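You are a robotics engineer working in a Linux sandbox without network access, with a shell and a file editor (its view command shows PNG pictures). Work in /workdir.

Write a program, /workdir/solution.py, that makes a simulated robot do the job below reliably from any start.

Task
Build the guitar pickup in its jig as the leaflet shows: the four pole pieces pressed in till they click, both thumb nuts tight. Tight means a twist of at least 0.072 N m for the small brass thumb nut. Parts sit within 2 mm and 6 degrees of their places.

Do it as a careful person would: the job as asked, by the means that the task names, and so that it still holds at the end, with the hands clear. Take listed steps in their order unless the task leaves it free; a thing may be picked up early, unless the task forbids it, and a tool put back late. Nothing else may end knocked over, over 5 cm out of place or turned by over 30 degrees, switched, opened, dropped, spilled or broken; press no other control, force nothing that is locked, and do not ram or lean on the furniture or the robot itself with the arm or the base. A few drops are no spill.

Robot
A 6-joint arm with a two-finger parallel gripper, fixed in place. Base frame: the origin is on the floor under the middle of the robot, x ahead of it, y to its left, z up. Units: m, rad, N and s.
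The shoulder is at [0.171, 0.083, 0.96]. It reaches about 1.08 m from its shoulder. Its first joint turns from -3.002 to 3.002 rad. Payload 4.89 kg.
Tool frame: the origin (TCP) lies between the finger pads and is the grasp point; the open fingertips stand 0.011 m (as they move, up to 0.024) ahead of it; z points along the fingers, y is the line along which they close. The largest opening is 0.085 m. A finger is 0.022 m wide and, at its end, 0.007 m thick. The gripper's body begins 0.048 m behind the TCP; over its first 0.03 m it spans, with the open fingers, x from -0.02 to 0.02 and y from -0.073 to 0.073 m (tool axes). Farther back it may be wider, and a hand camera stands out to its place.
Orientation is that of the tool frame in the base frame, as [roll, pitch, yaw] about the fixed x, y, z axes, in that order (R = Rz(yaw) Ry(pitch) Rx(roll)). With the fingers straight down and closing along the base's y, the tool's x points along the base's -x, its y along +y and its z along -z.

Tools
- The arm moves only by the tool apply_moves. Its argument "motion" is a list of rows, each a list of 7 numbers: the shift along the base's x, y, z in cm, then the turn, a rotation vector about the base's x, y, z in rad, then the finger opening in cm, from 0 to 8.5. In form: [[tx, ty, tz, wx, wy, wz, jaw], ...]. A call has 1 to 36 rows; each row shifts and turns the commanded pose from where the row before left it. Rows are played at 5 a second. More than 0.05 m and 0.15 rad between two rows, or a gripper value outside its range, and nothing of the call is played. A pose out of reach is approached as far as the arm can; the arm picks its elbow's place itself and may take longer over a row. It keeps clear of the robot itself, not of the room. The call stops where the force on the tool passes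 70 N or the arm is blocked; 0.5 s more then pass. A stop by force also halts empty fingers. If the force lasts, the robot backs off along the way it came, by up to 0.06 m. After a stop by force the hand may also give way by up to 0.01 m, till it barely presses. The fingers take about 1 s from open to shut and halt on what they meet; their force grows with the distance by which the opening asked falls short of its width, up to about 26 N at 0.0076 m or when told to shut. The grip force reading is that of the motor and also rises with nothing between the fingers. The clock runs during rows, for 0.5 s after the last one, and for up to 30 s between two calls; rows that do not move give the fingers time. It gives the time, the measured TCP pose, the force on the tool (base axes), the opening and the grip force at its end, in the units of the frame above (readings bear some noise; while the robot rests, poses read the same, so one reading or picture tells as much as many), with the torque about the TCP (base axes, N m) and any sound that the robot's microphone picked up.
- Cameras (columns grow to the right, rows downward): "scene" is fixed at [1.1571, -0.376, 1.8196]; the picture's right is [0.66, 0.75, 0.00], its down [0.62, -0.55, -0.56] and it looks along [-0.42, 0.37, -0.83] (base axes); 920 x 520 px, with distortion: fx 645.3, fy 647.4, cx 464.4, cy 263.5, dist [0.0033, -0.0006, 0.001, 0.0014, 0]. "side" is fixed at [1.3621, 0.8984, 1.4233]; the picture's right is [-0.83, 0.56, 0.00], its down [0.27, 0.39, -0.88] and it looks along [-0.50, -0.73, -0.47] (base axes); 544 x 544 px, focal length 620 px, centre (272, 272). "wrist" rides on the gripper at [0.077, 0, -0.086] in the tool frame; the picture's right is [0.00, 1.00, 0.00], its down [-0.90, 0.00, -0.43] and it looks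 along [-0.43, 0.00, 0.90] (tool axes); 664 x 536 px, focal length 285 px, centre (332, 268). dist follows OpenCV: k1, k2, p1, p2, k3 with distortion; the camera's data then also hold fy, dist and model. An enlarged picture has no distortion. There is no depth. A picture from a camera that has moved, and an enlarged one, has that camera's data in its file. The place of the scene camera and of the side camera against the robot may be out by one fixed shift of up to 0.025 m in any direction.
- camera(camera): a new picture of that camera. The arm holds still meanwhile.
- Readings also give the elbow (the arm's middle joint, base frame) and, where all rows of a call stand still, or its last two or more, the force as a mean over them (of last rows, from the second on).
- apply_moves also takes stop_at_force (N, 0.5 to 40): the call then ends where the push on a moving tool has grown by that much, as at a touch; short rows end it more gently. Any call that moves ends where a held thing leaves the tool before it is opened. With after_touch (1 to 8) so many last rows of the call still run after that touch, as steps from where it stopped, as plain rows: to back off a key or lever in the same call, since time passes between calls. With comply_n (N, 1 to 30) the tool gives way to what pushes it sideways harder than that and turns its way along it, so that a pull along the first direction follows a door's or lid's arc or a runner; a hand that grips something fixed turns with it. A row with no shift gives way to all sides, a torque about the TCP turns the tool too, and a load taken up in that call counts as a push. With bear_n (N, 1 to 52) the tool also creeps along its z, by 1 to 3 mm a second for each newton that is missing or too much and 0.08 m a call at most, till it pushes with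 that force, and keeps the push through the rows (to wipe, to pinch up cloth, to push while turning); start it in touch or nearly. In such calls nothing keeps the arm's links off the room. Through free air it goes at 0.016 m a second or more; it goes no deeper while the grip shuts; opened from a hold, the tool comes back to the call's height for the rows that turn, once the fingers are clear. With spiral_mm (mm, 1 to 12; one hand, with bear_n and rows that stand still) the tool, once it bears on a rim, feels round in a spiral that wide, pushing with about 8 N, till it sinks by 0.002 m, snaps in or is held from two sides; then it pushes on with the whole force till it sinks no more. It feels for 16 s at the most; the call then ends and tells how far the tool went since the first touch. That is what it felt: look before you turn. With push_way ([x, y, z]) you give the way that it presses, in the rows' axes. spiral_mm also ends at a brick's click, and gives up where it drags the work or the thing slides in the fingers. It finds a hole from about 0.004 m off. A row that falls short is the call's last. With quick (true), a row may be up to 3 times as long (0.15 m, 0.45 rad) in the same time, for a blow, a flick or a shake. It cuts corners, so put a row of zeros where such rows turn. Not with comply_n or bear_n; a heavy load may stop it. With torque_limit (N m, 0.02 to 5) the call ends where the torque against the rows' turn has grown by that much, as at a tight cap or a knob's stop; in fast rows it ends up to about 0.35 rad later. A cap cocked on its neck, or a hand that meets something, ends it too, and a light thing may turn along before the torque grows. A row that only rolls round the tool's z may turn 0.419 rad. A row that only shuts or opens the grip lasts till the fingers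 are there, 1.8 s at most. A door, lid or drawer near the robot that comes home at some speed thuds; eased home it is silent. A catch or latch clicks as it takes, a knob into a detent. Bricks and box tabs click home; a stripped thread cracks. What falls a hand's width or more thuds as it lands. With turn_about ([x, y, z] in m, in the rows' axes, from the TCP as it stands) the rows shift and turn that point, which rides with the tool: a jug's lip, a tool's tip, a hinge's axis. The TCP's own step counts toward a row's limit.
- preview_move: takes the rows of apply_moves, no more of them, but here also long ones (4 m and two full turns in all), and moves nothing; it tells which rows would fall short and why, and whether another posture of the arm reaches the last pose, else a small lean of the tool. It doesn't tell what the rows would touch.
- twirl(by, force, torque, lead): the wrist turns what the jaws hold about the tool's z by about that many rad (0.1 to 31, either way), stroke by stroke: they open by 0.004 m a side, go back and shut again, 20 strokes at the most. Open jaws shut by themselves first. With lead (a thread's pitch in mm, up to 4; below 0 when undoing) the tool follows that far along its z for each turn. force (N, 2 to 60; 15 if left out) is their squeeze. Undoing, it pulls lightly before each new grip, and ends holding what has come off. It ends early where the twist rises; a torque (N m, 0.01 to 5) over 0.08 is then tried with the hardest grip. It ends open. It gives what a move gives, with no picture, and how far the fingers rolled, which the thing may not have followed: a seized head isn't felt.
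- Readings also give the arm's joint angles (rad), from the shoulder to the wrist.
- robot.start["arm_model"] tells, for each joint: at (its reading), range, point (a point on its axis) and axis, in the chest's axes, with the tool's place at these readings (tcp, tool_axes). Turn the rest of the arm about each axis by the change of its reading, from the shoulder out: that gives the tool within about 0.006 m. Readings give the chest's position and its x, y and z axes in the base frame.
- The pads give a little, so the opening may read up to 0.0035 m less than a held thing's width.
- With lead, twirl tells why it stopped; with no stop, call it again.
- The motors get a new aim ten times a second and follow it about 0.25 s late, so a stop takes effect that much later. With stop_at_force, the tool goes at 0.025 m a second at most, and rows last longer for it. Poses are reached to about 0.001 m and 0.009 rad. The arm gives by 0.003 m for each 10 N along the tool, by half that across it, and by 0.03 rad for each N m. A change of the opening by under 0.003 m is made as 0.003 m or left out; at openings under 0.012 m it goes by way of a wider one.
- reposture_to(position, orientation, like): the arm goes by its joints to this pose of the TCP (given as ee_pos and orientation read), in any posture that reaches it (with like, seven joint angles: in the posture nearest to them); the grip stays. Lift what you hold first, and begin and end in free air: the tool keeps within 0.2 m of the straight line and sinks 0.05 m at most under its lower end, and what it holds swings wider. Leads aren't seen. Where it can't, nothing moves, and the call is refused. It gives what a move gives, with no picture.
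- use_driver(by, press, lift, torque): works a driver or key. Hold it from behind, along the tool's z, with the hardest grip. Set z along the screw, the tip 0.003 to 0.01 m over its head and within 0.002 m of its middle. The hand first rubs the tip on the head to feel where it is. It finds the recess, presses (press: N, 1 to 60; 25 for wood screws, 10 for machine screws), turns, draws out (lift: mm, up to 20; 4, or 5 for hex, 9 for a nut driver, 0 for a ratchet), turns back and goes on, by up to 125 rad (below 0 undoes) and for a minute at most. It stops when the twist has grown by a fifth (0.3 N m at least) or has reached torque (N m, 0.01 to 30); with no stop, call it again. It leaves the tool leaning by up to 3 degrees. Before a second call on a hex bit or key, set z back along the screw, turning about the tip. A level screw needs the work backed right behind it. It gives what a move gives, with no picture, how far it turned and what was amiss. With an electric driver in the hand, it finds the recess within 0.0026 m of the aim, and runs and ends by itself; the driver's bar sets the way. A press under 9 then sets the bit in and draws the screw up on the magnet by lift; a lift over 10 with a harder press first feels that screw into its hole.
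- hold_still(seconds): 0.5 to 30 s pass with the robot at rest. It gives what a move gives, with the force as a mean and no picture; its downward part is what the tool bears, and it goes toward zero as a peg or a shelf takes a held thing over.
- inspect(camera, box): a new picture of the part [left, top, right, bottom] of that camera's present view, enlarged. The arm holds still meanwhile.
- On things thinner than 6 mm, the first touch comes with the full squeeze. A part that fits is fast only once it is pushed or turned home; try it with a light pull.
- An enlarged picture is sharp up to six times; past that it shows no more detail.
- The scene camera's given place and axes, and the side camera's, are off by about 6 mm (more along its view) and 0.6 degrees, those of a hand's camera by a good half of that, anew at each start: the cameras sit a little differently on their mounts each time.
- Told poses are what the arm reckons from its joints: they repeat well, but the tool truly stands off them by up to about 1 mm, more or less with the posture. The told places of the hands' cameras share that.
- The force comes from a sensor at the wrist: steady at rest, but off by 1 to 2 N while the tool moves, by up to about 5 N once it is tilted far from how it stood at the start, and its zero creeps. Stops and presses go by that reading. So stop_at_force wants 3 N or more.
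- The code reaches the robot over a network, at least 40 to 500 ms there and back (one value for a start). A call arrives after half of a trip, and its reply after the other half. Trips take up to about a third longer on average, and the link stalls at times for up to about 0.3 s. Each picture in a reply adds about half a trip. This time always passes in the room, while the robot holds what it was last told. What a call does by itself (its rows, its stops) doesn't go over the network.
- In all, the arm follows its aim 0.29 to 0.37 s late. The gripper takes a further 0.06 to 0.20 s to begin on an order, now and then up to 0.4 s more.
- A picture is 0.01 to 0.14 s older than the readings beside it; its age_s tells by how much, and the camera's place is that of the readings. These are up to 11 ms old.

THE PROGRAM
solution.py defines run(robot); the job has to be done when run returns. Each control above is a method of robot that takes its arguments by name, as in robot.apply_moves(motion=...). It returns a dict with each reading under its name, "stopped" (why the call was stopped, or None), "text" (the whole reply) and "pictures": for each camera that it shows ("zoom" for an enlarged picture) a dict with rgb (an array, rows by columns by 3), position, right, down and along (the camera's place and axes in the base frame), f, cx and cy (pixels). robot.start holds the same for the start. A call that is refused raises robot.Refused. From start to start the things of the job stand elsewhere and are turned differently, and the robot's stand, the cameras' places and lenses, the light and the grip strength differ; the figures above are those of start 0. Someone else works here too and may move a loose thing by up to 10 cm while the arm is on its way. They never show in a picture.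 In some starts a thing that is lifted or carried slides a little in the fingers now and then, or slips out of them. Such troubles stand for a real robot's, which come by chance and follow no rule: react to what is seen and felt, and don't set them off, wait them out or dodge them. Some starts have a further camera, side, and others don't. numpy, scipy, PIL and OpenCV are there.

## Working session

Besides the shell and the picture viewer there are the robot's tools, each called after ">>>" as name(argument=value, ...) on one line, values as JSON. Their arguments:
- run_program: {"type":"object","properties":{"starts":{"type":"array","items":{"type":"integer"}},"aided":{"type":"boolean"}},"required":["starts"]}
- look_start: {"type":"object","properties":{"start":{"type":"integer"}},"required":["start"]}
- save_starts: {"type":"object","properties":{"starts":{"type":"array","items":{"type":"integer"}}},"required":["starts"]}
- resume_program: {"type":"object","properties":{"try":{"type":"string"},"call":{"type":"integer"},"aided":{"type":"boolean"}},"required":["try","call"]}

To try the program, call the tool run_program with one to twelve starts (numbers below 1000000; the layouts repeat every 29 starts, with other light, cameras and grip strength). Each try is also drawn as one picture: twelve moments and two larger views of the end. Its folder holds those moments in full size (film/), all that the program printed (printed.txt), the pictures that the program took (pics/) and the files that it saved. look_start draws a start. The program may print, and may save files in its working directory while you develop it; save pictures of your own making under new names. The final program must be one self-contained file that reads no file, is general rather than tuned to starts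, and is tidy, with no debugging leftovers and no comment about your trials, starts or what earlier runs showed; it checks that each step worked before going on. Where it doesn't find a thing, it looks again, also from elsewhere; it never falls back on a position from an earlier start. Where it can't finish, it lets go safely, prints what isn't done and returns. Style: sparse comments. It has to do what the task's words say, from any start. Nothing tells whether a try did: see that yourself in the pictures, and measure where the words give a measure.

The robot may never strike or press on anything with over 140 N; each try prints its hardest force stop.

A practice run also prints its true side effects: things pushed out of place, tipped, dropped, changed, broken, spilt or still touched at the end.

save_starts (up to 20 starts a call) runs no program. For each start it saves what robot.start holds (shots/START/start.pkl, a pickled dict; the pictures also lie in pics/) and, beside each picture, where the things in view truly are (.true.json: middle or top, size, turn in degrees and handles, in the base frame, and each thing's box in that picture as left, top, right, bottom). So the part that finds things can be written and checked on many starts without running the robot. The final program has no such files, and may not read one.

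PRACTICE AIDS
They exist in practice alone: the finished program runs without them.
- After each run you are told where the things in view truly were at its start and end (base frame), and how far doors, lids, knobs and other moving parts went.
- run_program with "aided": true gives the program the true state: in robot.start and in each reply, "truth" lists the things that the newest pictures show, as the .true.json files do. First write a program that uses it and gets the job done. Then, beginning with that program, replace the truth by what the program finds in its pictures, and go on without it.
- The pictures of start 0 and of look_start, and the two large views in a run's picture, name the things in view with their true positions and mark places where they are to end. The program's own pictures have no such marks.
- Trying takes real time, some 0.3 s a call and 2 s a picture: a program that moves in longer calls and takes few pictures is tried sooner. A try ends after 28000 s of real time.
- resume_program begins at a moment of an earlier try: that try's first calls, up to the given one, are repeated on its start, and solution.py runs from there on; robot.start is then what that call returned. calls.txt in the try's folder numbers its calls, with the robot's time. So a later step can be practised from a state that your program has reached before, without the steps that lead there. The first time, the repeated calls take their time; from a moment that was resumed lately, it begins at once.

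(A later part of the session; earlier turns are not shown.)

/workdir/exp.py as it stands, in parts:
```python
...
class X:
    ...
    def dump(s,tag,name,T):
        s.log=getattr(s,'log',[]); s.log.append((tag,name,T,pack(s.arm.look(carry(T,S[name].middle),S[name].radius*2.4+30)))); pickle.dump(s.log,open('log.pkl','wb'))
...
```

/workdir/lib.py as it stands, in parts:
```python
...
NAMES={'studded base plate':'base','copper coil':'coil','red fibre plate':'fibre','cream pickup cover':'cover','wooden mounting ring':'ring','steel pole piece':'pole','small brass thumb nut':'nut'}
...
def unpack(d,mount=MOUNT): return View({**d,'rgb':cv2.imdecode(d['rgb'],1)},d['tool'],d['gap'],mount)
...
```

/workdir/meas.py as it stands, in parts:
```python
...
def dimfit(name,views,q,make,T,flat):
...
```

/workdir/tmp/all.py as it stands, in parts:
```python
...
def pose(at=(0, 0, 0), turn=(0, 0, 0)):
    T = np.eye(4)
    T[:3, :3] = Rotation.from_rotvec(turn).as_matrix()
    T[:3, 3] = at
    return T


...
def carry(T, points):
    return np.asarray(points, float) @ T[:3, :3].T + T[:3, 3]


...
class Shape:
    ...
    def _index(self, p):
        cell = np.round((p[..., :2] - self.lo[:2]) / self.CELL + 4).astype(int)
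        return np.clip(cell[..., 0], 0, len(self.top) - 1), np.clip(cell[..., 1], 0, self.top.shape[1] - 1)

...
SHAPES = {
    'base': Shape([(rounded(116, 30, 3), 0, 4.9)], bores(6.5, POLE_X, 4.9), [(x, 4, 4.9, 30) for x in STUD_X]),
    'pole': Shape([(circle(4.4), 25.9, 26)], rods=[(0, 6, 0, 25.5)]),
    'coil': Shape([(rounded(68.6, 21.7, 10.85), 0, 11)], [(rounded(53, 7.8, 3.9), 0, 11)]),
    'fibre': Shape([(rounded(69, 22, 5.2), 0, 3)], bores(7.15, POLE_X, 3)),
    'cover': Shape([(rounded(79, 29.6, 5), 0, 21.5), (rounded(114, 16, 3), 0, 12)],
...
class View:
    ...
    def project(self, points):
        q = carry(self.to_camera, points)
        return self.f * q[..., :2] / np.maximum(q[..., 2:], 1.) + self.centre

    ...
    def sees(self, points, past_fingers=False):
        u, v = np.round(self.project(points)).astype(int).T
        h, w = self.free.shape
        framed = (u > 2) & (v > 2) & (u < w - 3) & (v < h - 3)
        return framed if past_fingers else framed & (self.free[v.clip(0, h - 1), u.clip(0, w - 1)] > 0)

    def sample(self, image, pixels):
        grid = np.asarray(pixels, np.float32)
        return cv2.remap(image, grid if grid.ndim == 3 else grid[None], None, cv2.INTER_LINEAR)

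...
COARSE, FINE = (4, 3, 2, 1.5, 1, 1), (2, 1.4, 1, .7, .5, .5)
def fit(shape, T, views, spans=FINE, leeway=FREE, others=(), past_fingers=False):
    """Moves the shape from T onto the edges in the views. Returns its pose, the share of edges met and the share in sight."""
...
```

>>> run_program(starts=[58], aided=true)

```text
start 58: the program ran to its end; ended at 561 s after 277 calls; force stops 0; side effects: none; picture: runs/014_start58/film.png
truly, at the start (base frame, m): studded base plate middle [0.814, 0.177, 0.875], turned 89.0 degrees; copper coil middle [0.723, 0.175, 0.865], turned -7.0 degrees; red fibre plate middle [0.851, -0.103, 0.868], turned 58.0 degrees; cream pickup cover middle [0.906, 0.199, 0.871], turned 46.0 degrees; wooden mounting ring middle [0.721, -0.118, 0.871], turned -90.0 degrees; steel pole piece middle [0.75, 0.119, 0.877], turned -90.0 degrees; steel pole piece middle [0.75, 0.083, 0.877], turned -90.0 degrees; steel pole piece middle [0.75, 0.047, 0.877], turned -90.0 degrees; steel pole piece middle [0.75, 0.011, 0.877], turned -90.0 degrees; small brass thumb nut middle [0.835, -0.213, 0.867], turned -14.0 degrees; small brass thumb nut middle [0.801, -0.248, 0.867], turned 121.0 degrees
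truly, at the end (base frame, m): studded base plate middle [0.86, 0.065, 0.883], turned 90.0 degrees; copper coil middle [0.861, 0.066, 0.878], turned 90.0 degrees; red fibre plate middle [0.86, 0.065, 0.885], turned 90.0 degrees; cream pickup cover middle [0.86, 0.065, 0.884], turned 90.0 degrees; wooden mounting ring middle [0.861, 0.064, 0.887], turned 90.0 degrees; steel pole piece middle [0.86, 0.088, 0.882], turned -90.0 degrees; steel pole piece middle [0.86, 0.073, 0.882], turned -84.0 degrees; steel pole piece middle [0.86, 0.058, 0.882], turned -90.0 degrees; steel pole piece middle [0.86, 0.043, 0.882], turned -90.0 degrees; small brass thumb nut middle [0.86, 0.015, 0.897], turned -17.0 degrees; small brass thumb nut middle [0.86, 0.115, 0.9], turned -44.0 degrees; cross-head screwdriver middle [1.05, -0.027, 0.872], turned 10.0 degrees; tin face plate middle [1.03, 0.24, 0.86], turned -88.0 degrees; bench dog middle [1.145, 0.22, 0.849], turned -80.0 degrees; bench dog middle [1.145, -0.08, 0.849], turned -90.0 degrees; outer bass string post middle [0.991, -0.226, 0.923], turned to -0.0 degrees (shut 0.0, open 360.0)
truly, parts that move: outer bass string post turns from 0 (shut) to 360 (open) degrees: -0 at the start, -0 to -0 on the way, -0 at the end; outer bass tuning key turns from 0 (shut) to 360 (open) degrees: -0 at the start, -0 to -0 on the way, -0 at the end; outer treble string post turns from 0 (shut) to 360 (open) degrees: 0 at the start, 0 to 0 on the way, 0 at the end; inner bass tuning key turns from 0 (shut) to 360 (open) degrees: -0 at the start, -0 to -0 on the way, -0 at the end; outer treble tuning key turns from 0 (shut) to 360 (open) degrees: 0 at the start, 0 to 0 on the way, 0 at the end; inner bass string post turns from 0 (shut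) to 360 (open) degrees: -0 at the start, -0 to -0 on the way, -0 at the end
 0.897], [0.801, -0.248, 0.867]]
found nut [ 800.82 -248.28  859.96] [117.05   0.  ] 0.73
free
at grasp [ 800.7 -248.   891.6] err [-0.12  0.28  0.54  1.59  0.    1.59] F [0.  0.  0.4] gap 22.1  | []
closed [ 800.7 -248.   891.6] err [-0.12  0.28  0.54  1.59  0.    1.59] F [-0.1  0.1  0.6] gap 14.9  | []
lifted [ 800.7 -247.8  936.2] err [-0.09  0.37  0.11  1.24  0.    1.24] F [ 0.1  0.1 -0.2] gap 14.9  | []
in hand nut [ 0.7  -0.17 31.64] change [ 0.82  0.16  0.01 23.15 29.3  -4.66] 0.78 0.79
#down [861.1 114.7 929.2] err [0. 0. 0. 0. 0. 0.] F [-0.4  0.1  0.8] gap 14.9 stopped in row 5: | []
#  off goal [ 0.33 -0.22  7.25] [860.77 114.92 921.95]
in hand nut [ 0.36  0.25 31.68] change [-0.34  0.42  0.03 -9.58  5.23  1.1 ] 0.78 0.81
#TW t: 552.1 / ee_pos: [0.8604, 0.1132, 0.9317] / orientation: [3.135, 0.005, -2.618] / force: [-0.4, 0.2, 0.5] / mean force: [0.05, -0.08, 1.17] / moment: [-0.04, -0.04, 0.0] / finger_gap: 0.0 / finger_force: 34.0 / fingers rolled: 8.901 / strokes: 4 / stopped: the grip shut on nothing
check nut [0. 0. 0. 0. 0. 0.] 0.0 0.0 [([0.86, 0.015, 0.897], 0), ([0.86, 0.115, 0.9], 0)]
#nut z [[0.86, 0.015, 0.897], [0.86, 0.115, 0.9]]
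#TW t: 554.5 / ee_pos: [0.8604, 0.1133, 0.9317] / orientation: [3.135, 0.005, -2.618] / force: [-0.4, 0.1, 0.3] / mean force: [-0.2, 0.06, 0.47] / moment: [-0.04, -0.05, 0.01] / finger_gap: 0.0 / finger_force: 34.5 / fingers rolled: 0.0 / strokes: 0 / stopped: the jaws are shut, and hold nothing
check nut [0. 0. 0. 0. 0. 0.] 0.0 0.0 [([0.86, 0.015, 0.897], 0), ([0.86, 0.115, 0.9], 0)]
#nut z [[0.86, 0.015, 0.897], [0.86, 0.115, 0.9]]
#TW t: 556.8 / ee_pos: [0.8605, 0.1133, 0.9317] / orientation: [3.135, 0.005, -2.618] / force: [-0.2, 0.2, 0.8] / mean force: [-0.19, 0.08, 0.46] / moment: [-0.04, -0.02, 0.0] / finger_gap: 0.0 / finger_force: 34.3 / fingers rolled: 0.0 / strokes: 0 / stopped: the jaws are shut, and hold nothing
check nut [0. 0. 0. 0. 0. 0.] 0.0 0.0 [([0.86, 0.015, 0.897], 0), ([0.86, 0.115, 0.9], 0)]
#nut z [[0.86, 0.015, 0.897], [0.86, 0.115, 0.9]]
#TW t: 559.2 / ee_pos: [0.8605, 0.1133, 0.9317] / orientation: [3.135, 0.005, -2.618] / force: [-0.1, -0.2, 0.4] / mean force: [-0.19, 0.1, 0.48] / moment: [0.01, 0.0, 0.0] / finger_gap: 0.0 / finger_force: 34.8 / fingers rolled: 0.0 / strokes: 0 / stopped: the jaws are shut, and hold nothing
check nut [0. 0. 0. 0. 0. 0.] 0.0 0.0 [([0.86, 0.015, 0.897], 0), ([0.86, 0.115, 0.9], 0)]
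#nut z [[0.86, 0.015, 0.897], [0.86, 0.115, 0.9]]
SAVED end t 560.5
```

```bash
cd /workdir && grep "^#\|^profile\|check nut\|in hand nut" runs/014_start58/printed.txt | head -34 | cut -c1-700; ls runs/014_start58 runs/014_start58/pics | tail -30 | tr '\n' ' '
```

```text
profile 22.1 [[-0.4, 3.8, 0.4, 1.0], [-0.6, 8.6, 5.9, 1.0], [0.6, 8.7, 5.9, 1.0], [-0.2, 11.4, 6.1, 1.0], [0.1, 12.8, 6.1, 1.0], [-0.7, 15.0, 16.1, 0.0], [-0.1, 17.3, 16.2, 0.0], [-0.3, 20.5, 16.6, 0.0], [-8.7, 13.7, 17.0, 0.0], [-10.6, 14.2, 16.5, 0.0], [-12.6, 13.9, 17.6, 0.0], [-15.4, 14.5, 16.9, 0.0], [-11.8, 3.7, 0.3, 1.0], [-13.8, 3.2, 15.9, 0.0], [-15.3, 3.6, 16.7, 0.0]]
profile 45.900000000000006 [[0.3, 2.5, 0.4, 1.0], [-0.4, 8.6, 5.9, 1.0], [0.4, 9.1, 6.1, 1.0], [-0.4, 10.6, 6.1, 1.0], [0.4, 14.0, 15.8, 0.0], [0.9, 15.4, 15.9, 0.0], [0.5, 17.6, 15.6, 0.0], [0.5, 20.8, 16.6, 0.0], [-8.5, 14.7, 16.4, 0.0], [-10.6, 14.6, 16.6, 0.0], [-12.1, 14.7, 16.7, 0.0], [-14.4, 14.7, 16.6, 0.0], [-11.1, 4.5, 0.5, 1.0], [-14.2, 3.7, 15.1, 0.0], [-15.2, 4.1, 15.8, 0.0]]
#down [860.4  87.1 911.2] err [0. 0. 0. 0. 0. 0.] F [0.3 0.2 3.3] gap 5.9 stopped in row 10 | ['heard: snap']
#  off goal [0.32 0.07 1.01]
#down [860.3  71.7 910.7] err [0. 0. 0. 0. 0. 0.] F [ 0.5 -0.1  0.4] gap 5.9 stopped in row 8: | ['heard: snap']
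#  off goal [-0.22  0.02  1.11]
#down [860.5  57.8 910.5] err [0. 0. 0. 0. 0. 0.] F [0.4 0.  3.2] gap 5.9 stopped in row 10 | ['heard: snap']
#  off goal [0.3  0.34 0.9 ]
#down [860.5  42.4 911.1] err [0. 0. 0. 0. 0. 0.] F [-0.4 -0.8  2.2] gap 5.9 stopped in row 10 | ['heard: snap']
#  off goal [0.06 0.02 1.  ]
in hand nut [ 0.43 -0.23 31.35] change [ 0.58  0.28  0.02 24.59 23.7   2.21] 0.8 0.81
#down [860.4  14.9 925.4] err [0. 0. 0. 0. 0. 0.] F [ 0.3 -0.5  0.9] gap 14.9 stopped in row 7: | []
#  off goal [-0.14 -0.07  3.8 ] [860.54  14.97 921.6 ]
in hand nut [ 0.29 -0.39 31.36] change [-0.14 -0.17  0.01 35.49 14.38  2.24] 0.8 0.83
#TW t: 369.8 / ee_pos: [0.8599, 0.0146, 0.9244] / orientation: [-3.141, 0.007, 0.569] / force: [0.0, 0.1, 0.3] / mean force: [0.24, 0.35, 0.24] / moment: [-0.02, 0.03, 0.0] / finger_gap: 0.0228 / finger_force: 0.0 / fingers rolled: 12.008 / strokes: 5
check nut [ 0.14 -0.19 -1.05 17.14  3.76 -0.5 ] 0.74 1.0 [([0.861, 0.015, 0.9], 0), ([0.801, -0.248, 0.867], 0)]
#nut z [[0.861, 0.015, 0.9], [0.801, -0.248, 0.867]]
#TW t: 420.1 / ee_pos: [0.8606, 0.0143, 0.9241] / orientation: [-3.124, 0.012, 1.136] / force: [0.2, -0.3, 0.4] / mean force: [0.05, 0.14, 0.39] / moment: [0.02, 0.03, -0.01] / finger_gap: 0.0228 / finger_force: 0.0 / fingers rolled: 12.008 / strokes: 5
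check nut [ 0.16 -0.08 -0.61  4.99  9.41 -0.05] 0.39 1.0 [([0.86, 0.014, 0.898], 0), ([0.801, -0.248, 0.867], 0)]
#nut z [[0.86, 0.014, 0.898], [0.801, -0.248, 0.867]]
#TW t: 469.9 / ee_pos: [0.8607, 0.0145, 0.9235] / orientation: [-3.112, 0.005, 1.691] / force: [0.1, 0.3, 0.3] / mean force: [-0.01, 0.31, 0.32] / moment: [-0.05, 0.03, 0.02] / finger_gap: 0.0224 / finger_force: 0.1 / fingers rolled: 12.008 / strokes: 5
check nut [ 0.01  0.03 -0.97 -3.92  0.24 -0.13] 0.29 1.0 [([0.861, 0.015, 0.897], 0), ([0.801, -0.248, 0.867], 0)]
#nut z [[0.861, 0.015, 0.897], [0.801, -0.248, 0.867]]
#TW t: 494.0 / ee_pos: [0.8607, 0.0147, 0.923] / orientation: [3.133, -0.019, -2.372] / force: [0.1, 0.5, 0.0] / mean force: [0.2, 0.03, 0.17] / moment: [-0.07, 0.0, 0.02] / finger_gap: 0.0224 / finger_force: 0.0 / fingers rolled: 1.868 / strokes: 3 / stopped: the twist at the wrist rose to the torque asked for
check nut [-0.13  0.1  -1.78 -4.14 -7.92  0.01] 0.78 1.0 [([0.86, 0.015, 0.897], 0), ([0.801, -0.248, 0.867], 0)]
#nut z [[0.86, 0.015, 0.897], [0.801, -0.248, 0.867]]
in hand nut [ 0.7  -0.17 31.64] change [ 0.82  0.16  0.01 23.15 29.3  -4.66] 0.78 0.79
#down [861.1 114.7 929.2] err [0. 0. 0. 0. 0. 0.] F [-0.4  0.1  0.8] gap 14.9 stopped in row 5: | []
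#  off goal [ 0.33 -0.22  7.25] [860.77 114.92 921.95]
in hand nut [ 0.36  0.25 31.68] change [-0.34  0.42  0.03 -9.58  5.23  1.1 ] 0.78 0.81
#TW t: 552.1 / ee_pos: [0.8604, 0.1132, 0.9317] / orientation: [3.135, 0.005, -2.618] / force: [-0.4, 0.2, 0.5] / mean force: [0.05, -0.08, 1.17] / moment: [-0.04, -0.04, 0.0] / finger_gap: 0.0 / finger_force: 34.0 / fingers rolled: 8.901 / strokes: 4 / stopped: the grip shut on nothing
check nut [0. 0. 0. 0. 0. 0.] 0.0 0.0 [([0.86, 0.015, 0.897], 0), ([0.86, 0.115, 0.9], 0)]
#nut z [[0.86, 0.015, 0.897], [0.86, 0.115, 0.9]]
#TW t: 554.5 / ee_pos: [0.8604, 0.1133, 0.9317] / orientation: [3.135, 0.005, -2.618] / force: [-0.4, 0.1, 0.3] / mean force: [-0.2, 0.06, 0.47] / moment: [-0.04, -0.05, 0.01] / finger_gap: 0.0 / finger_force: 34.5 / fingers rolled: 0.0 / strokes: 0 / stopped: the jaws are shut, and hold nothing
271_zoom.json 271_zoom.png 275_zoom.json 275_zoom.png 281_zoom.json 281_zoom.png 284_zoom.json 284_zoom.png 287_zoom.json 287_zoom.png 290_zoom.json 290_zoom.png 293_zoom.json 293_zoom.png 295_zoom.json 295_zoom.png 300_zoom.json 300_zoom.png 306_zoom.json 306_zoom.png 309_zoom.json 309_zoom.png 312_zoom.json 312_zoom.png 314_zoom.json 314_zoom.png 316_zoom.json 316_zoom.png 318_zoom.json 318_zoom.png 
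```

View /workdir/tmp/a.png

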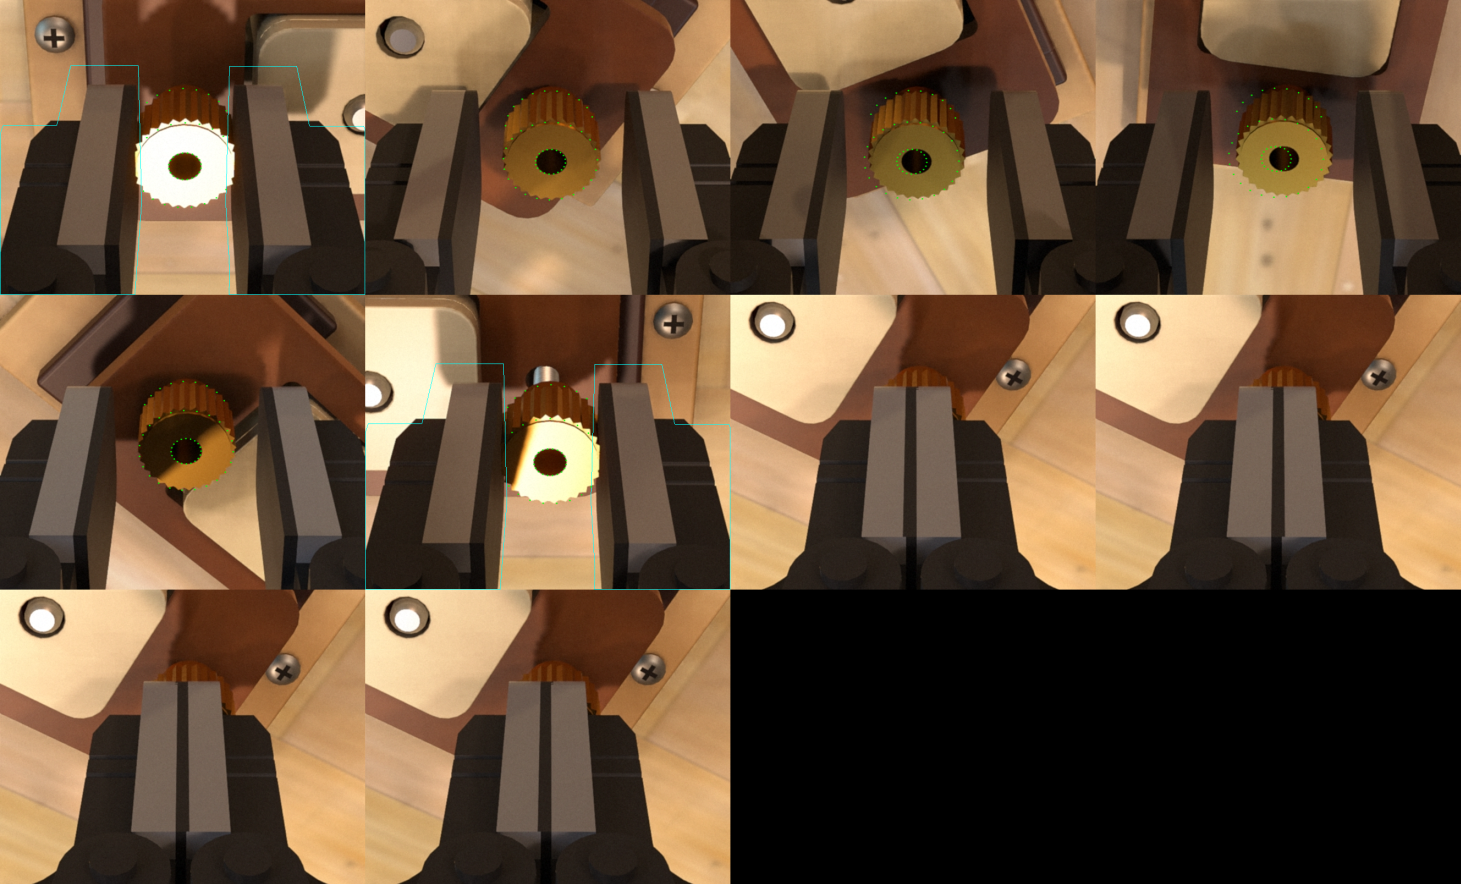

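```bash
cd /workdir
cat > tmp/col.py <<'EOF'
import sys; sys.path.insert(0,'/workdir')
from lib import *
M=pickle.load(open('tmp/mounts.pkl','rb')); S=SHAPES
st={}; GT={}
def tone(rgb):
    l=np.log(rgb.astype(np.float32)+8); return np.stack([l[...,0]-l[...,1],l[...,1]-l[...,2],l[...,1]],-1)
for s in range(38,48):
    D=pickle.load(open(f'runs/010_start{s}/log.pkl','rb')); V=[unpack(p,M[s]) for t,p in D['log'] if t=='tile']; o=''
    med=[np.median(tone(v.rgb)[v.free>0],0) for v in V]; print(s,med[1],end=' ')
    rack=np.mean([t['centre'] for t in D['truth'] if 'pole' in t['name']],0)*1000
    for t in D['truth']+[dict(name='jig',centre=(rack[0]/1e3+.11,rack[1]/1e3,.866),yaw=90,tilt=0),dict(name='rack',centre=(rack[0]/1e3,rack[1]/1e3,.866),yaw=90,tilt=0)]:
        n=NAMES.get(t['name'],t['name'])
        if n=='pole': continue
        c=np.array(t['centre'])*1000+(0,0,.5); tl=np.radians(t['tilt'])
        C=[fit(S[n],pose(c,(0,0,np.radians(t['yaw'])))@pose(turn=(tl*np.cos(a),tl*np.sin(a),0))@pose(-S[n].middle*(n!='nut')-(0,0,7*(n=='nut'))),V,COARSE+FINE) for a in (np.arange(12)*np.pi/6 if tl else [0])]
        T,sc,_=max(C,key=lambda c:c[1]); GT.setdefault(s,[]).append((n,T,sc)); o+=f'{n} {sc:.2f}'+(f'(r{np.degrees(T[2,1]):.0f} p{np.degrees(T[2,0]):.0f}) ' if tl else ' ')
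        sh=S[n]; p=sh.cloud; p=p[(abs(sh.core[sh._index(p)]-p[:,2])<.01)&(p[:,2]>(8 if n=='jig' else 0))]
        for v,m in zip(V,med):
            w=carry(T,p); w=w[v.sees(w)]
            if len(w)>5: st.setdefault(n,[]).append(np.median(v.sample(tone(v.rgb),v.project(w))[0],0)-m)
    for v,m in zip(V,med): st.setdefault('table',[]).extend((tone(v.rgb)[150:300:30,100:560:60]-m).reshape(-1,3))
    print(o)
pickle.dump(GT,open('tmp/gt.pkl','wb'))
for n,a in st.items(): print(n,*np.percentile(a,(3,25,50,75,97),axis=0).T)
print({k:np.round(v,4).tolist() if not isinstance(v,list) or not isinstance(v[0],dict) else v for k,v in pickle.load(open('shots/3/start.pkl','rb'))['arm_model'].items() if k!='note'})
for i in range(0,29,4):
    d=pickle.load(open(f'shots/{i}/start.pkl','rb')); print(d['chest position'],end=' ')
EOF
python tmp/col.py
```

```text
38 [0.21 0.34 5.17] base 0.82 coil 0.85 fibre 0.79(r-21 p15) cover 0.80 ring 0.81 nut 0.80 nut 0.81 jig 0.64 rack 0.85 
39 [0.26 0.38 5.1 ] base 0.74 coil 0.66 fibre 0.76(r-40 p1) cover 0.62 ring 0.75 nut 0.61 nut 0.61 jig 0.61 rack 0.85 
40 [0.26 0.4  4.92] base 0.78(r-3 p-3) coil 0.71 fibre 0.71(r20 p6) cover 0.70 ring 0.77(r9 p-5) nut 0.71 nut 0.72 jig 0.51 rack 0.83 
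41 [0.19 0.33 4.88] base 0.79 coil 0.79 fibre 0.62(r-30 p-5) cover 0.74 ring 0.76(r13 p-1) nut 0.75 nut 0.75 jig 0.70 rack 0.87 
42 [0.18 0.28 5.2 ] base 0.81 coil 0.63 fibre 0.73(r-38 p0) cover 0.67 ring 0.70(r-4 p-5) nut 0.70 nut 0.63 jig 0.67 rack 0.89 
43 [0.2  0.39 5.16] base 0.81 coil 0.78 fibre 0.71(r-6 p-10) cover 0.71 ring 0.75 nut 0.77 nut 0.70 jig 0.77 rack 0.87 
44 [0.18 0.29 5.3 ] base 0.78(r-26 p1) coil 0.83 fibre 0.75(r10 p-7) cover 0.67 ring 0.81 nut 0.74 nut 0.73 jig 0.75 rack 0.83 
45 [0.19 0.34 5.21] base 0.68(r-1 p-0) coil 0.39 fibre 0.70(r5 p-12) cover 0.65 ring 0.75(r-15 p-0) nut 0.65 nut 0.66 jig 0.69 rack 0.80 
46 [0.19 0.32 5.21] base 0.74 coil 0.78 fibre 0.73(r20 p7) cover 0.72 ring 0.77(r10 p-4) nut 0.72 nut 0.72 jig 0.70 rack 0.86 
47 [0.18 0.33 5.13] base 0.84 coil 0.64 fibre 0.64(r-8 p-4) cover 0.65 ring 0.78(r-10 p4) nut 0.67 nut 0.69 jig 0.68 rack 0.85 
base [-0.1  -0.08 -0.08 -0.07 -0.07] [-0.29 -0.26 -0.25 -0.23 -0.21] [-1.19 -1.14 -1.13 -1.11 -1.09]
coil [0.15 0.47 0.54 0.58 0.59] [0.05 0.48 0.53 0.57 0.6 ] [-1.18 -1.05 -0.81 -0.54 -0.12]
fibre [0.81 0.84 0.85 0.86 0.89] [-0.11 -0.09 -0.08 -0.06 -0.03] [-1.19 -1.1  -0.98 -0.93 -0.87]
cover [-0.12 -0.06 -0.05 -0.04 -0.03] [-0.06 -0.03 -0.02 -0.01  0.  ] [0.15 0.19 0.2  0.22 0.27]
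ring [0.26 0.28 0.31 0.33 0.37] [0.03 0.07 0.11 0.14 0.18] [-0.77 -0.72 -0.69 -0.66 -0.55]
nut [-0.19  0.08  0.15  0.19  0.23] [-0.07  0.45  0.59  0.62  0.67] [-0.82 -0.32 -0.1   0.08  0.39]
jig [0.1  0.12 0.14 0.17 0.2 ] [-0.13 -0.11 -0.1  -0.1  -0.07] [-1.1  -0.97 -0.9  -0.81 -0.66]
rack [0.08 0.09 0.09 0.1  0.12] [0.12 0.13 0.14 0.16 0.17] [-0.25 -0.22 -0.18 -0.16 -0.13]
table [-0.07 -0.01  0.01  0.05  0.32] [-0.14 -0.04  0.01  0.08  0.26] [-0.96 -0.24 -0.04  0.04  0.14]Traceback (most recent call last):
  File "/workdir/tmp/col.py", line 25, in <module>
    print({k:np.round(v,4).tolist() if not isinstance(v,list) or not isinstance(v[0],dict) else v for k,v in pickle.load(open('shots/3/start.pkl','rb'))['arm_model'].items() if k!='note'})
             ~~~~~~~~^^^^^
    return _wrapfunc(a, 'round', decimals=decimals, out=out)
    return _wrapit(obj, method, *args, **kwds)
    result = getattr(arr, method)(*args, **kwds)
numpy._core._exceptions._UFuncOutputCastingError: Cannot cast ufunc 'multiply' output from dtype('float64') to dtype('bool') with casting rule 'same_kind'
```

```bash
cd /workdir && cat > tmp/v.py <<'EOF'
import sys; sys.path.insert(0,'/workdir')
from lib import *
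print(pickle.load(open('shots/3/start.pkl','rb'))['arm_model'])
for i in range(0,29,4):
    d=pickle.load(open(f'shots/{i}/start.pkl','rb')); print(d['chest position'],end=' ')
import meas
L=pickle.load(open('runs/014_start58/log.pkl','rb')); st=pickle.load(open('runs/014_start58/end.pkl','rb'))
M=pickle.load(open('tmp/mounts.pkl','rb')); GT=pickle.load(open('tmp/gt.pkl','rb'))
q,make,_=meas.M['jig']
for s in (41,43,44,46):
    D=pickle.load(open(f'runs/010_start{s}/log.pkl','rb')); V=[unpack(p,M[s]) for t,p in D['log'] if t=='cal']
    T=[g[1] for g in GT[s] if g[0]=='jig'][0]; T[2,3]=860.5
    meas.dimfit('jig',V,dict(L=155.,W=55.4,H=8.,l=117.6,w=32.,t=7.8,arm=32.3,h=12.5),make,T,True)
EOF
python tmp/v.py | cut -c1-1500
```

```text
{'at': [0.55781, 0.01676, 0.0, 1.4008, 1.41668, 1.57062, 0.55746], 'range': [[-2.96706, 2.96706], [-1.65806, 1.95477], [0.0, 0.0], [0.03491, 2.86234], [-1.15192, 4.76475], [-2.96706, 2.96706], [-3.05433, 3.05433]], 'point': [[0.06, 0.0, 0.0], [-0.0131, 0.1171, 0.0], [-0.0131, 0.1171, 0.0], [0.0623, 0.0097, 0.4249], [0.391, 0.2148, 0.4848], [0.3238, 0.3225, 0.4848], [0.4085, 0.3754, 0.3847]], 'axis': [[0.0, 0.0, 1.0], [-0.5294, 0.8484, 0.0], [0.0, 0.0, 0.0], [-0.5294, 0.8484, 0.0], [0.5294, -0.8484, 0.0], [-0.8484, -0.5294, 0.0009], [-0.0008, -0.0004, -1.0]], 'slides': [False, False, False, False, False, False, False], 'tcp': [0.4084, 0.3754, 0.2426], 'tool_axes': [[-1.0, -0.0003, 0.0008], [-0.0003, 1.0, -0.0004], [-0.0008, -0.0004, -1.0]]}
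[-0.0001, -0.0, 0.9601] [-0.0001, -0.0001, 0.96] [0.0001, 0.0001, 0.9601] [-0.0001, -0.0, 0.96] [-0.0, 0.0, 0.9599] [0.0, 0.0001, 0.9599] [0.0001, 0.0002, 0.9601] [0.0, -0.0, 0.96] jig {'L': 155.4, 'W': 55.71, 'H': 7.05, 'l': 117.77, 'w': 31.56, 't': 8.14, 'arm': 32.75, 'h': 11.96} [860.18 -84.82 860.63] [89.98  0.24] score 0.68 [ 0.04 -0.06  0.02 -0.02  0.01  0.08]
jig {'L': 155.22, 'W': 55.54, 'H': 7.15, 'l': 117.63, 'w': 31.74, 't': 8.07, 'arm': 32.65, 'h': 11.94} [859.9  -35.24 860.49] [90.    0.49] score 0.72 [ 0.01 -0.11 -0.01  0.05 -0.04  0.21]
jig {'L': 155.28, 'W': 55.59, 'H': 6.96, 'l': 117.87, 'w': 31.65, 't': 8.07, 'arm': 32.78, 'h': 11.85} [860.01 -85.44 860.62] [89.94  0.48] score 0.7 [ 0.03  0.02  0.08  0.01 -0.01  0.15]
jig {'L': 155.08, 'W': 55.88, 'H': 7.16, 'l': 117.63, 'w': 31.65, 't': 8.14, 'arm': 32.77, 'h': 11.46} [810.09  65.12 860.38] [90.08  0.53] score 0.7 [ 0.01 -0.04  0.06  0.08 -0.02  0.15]
```

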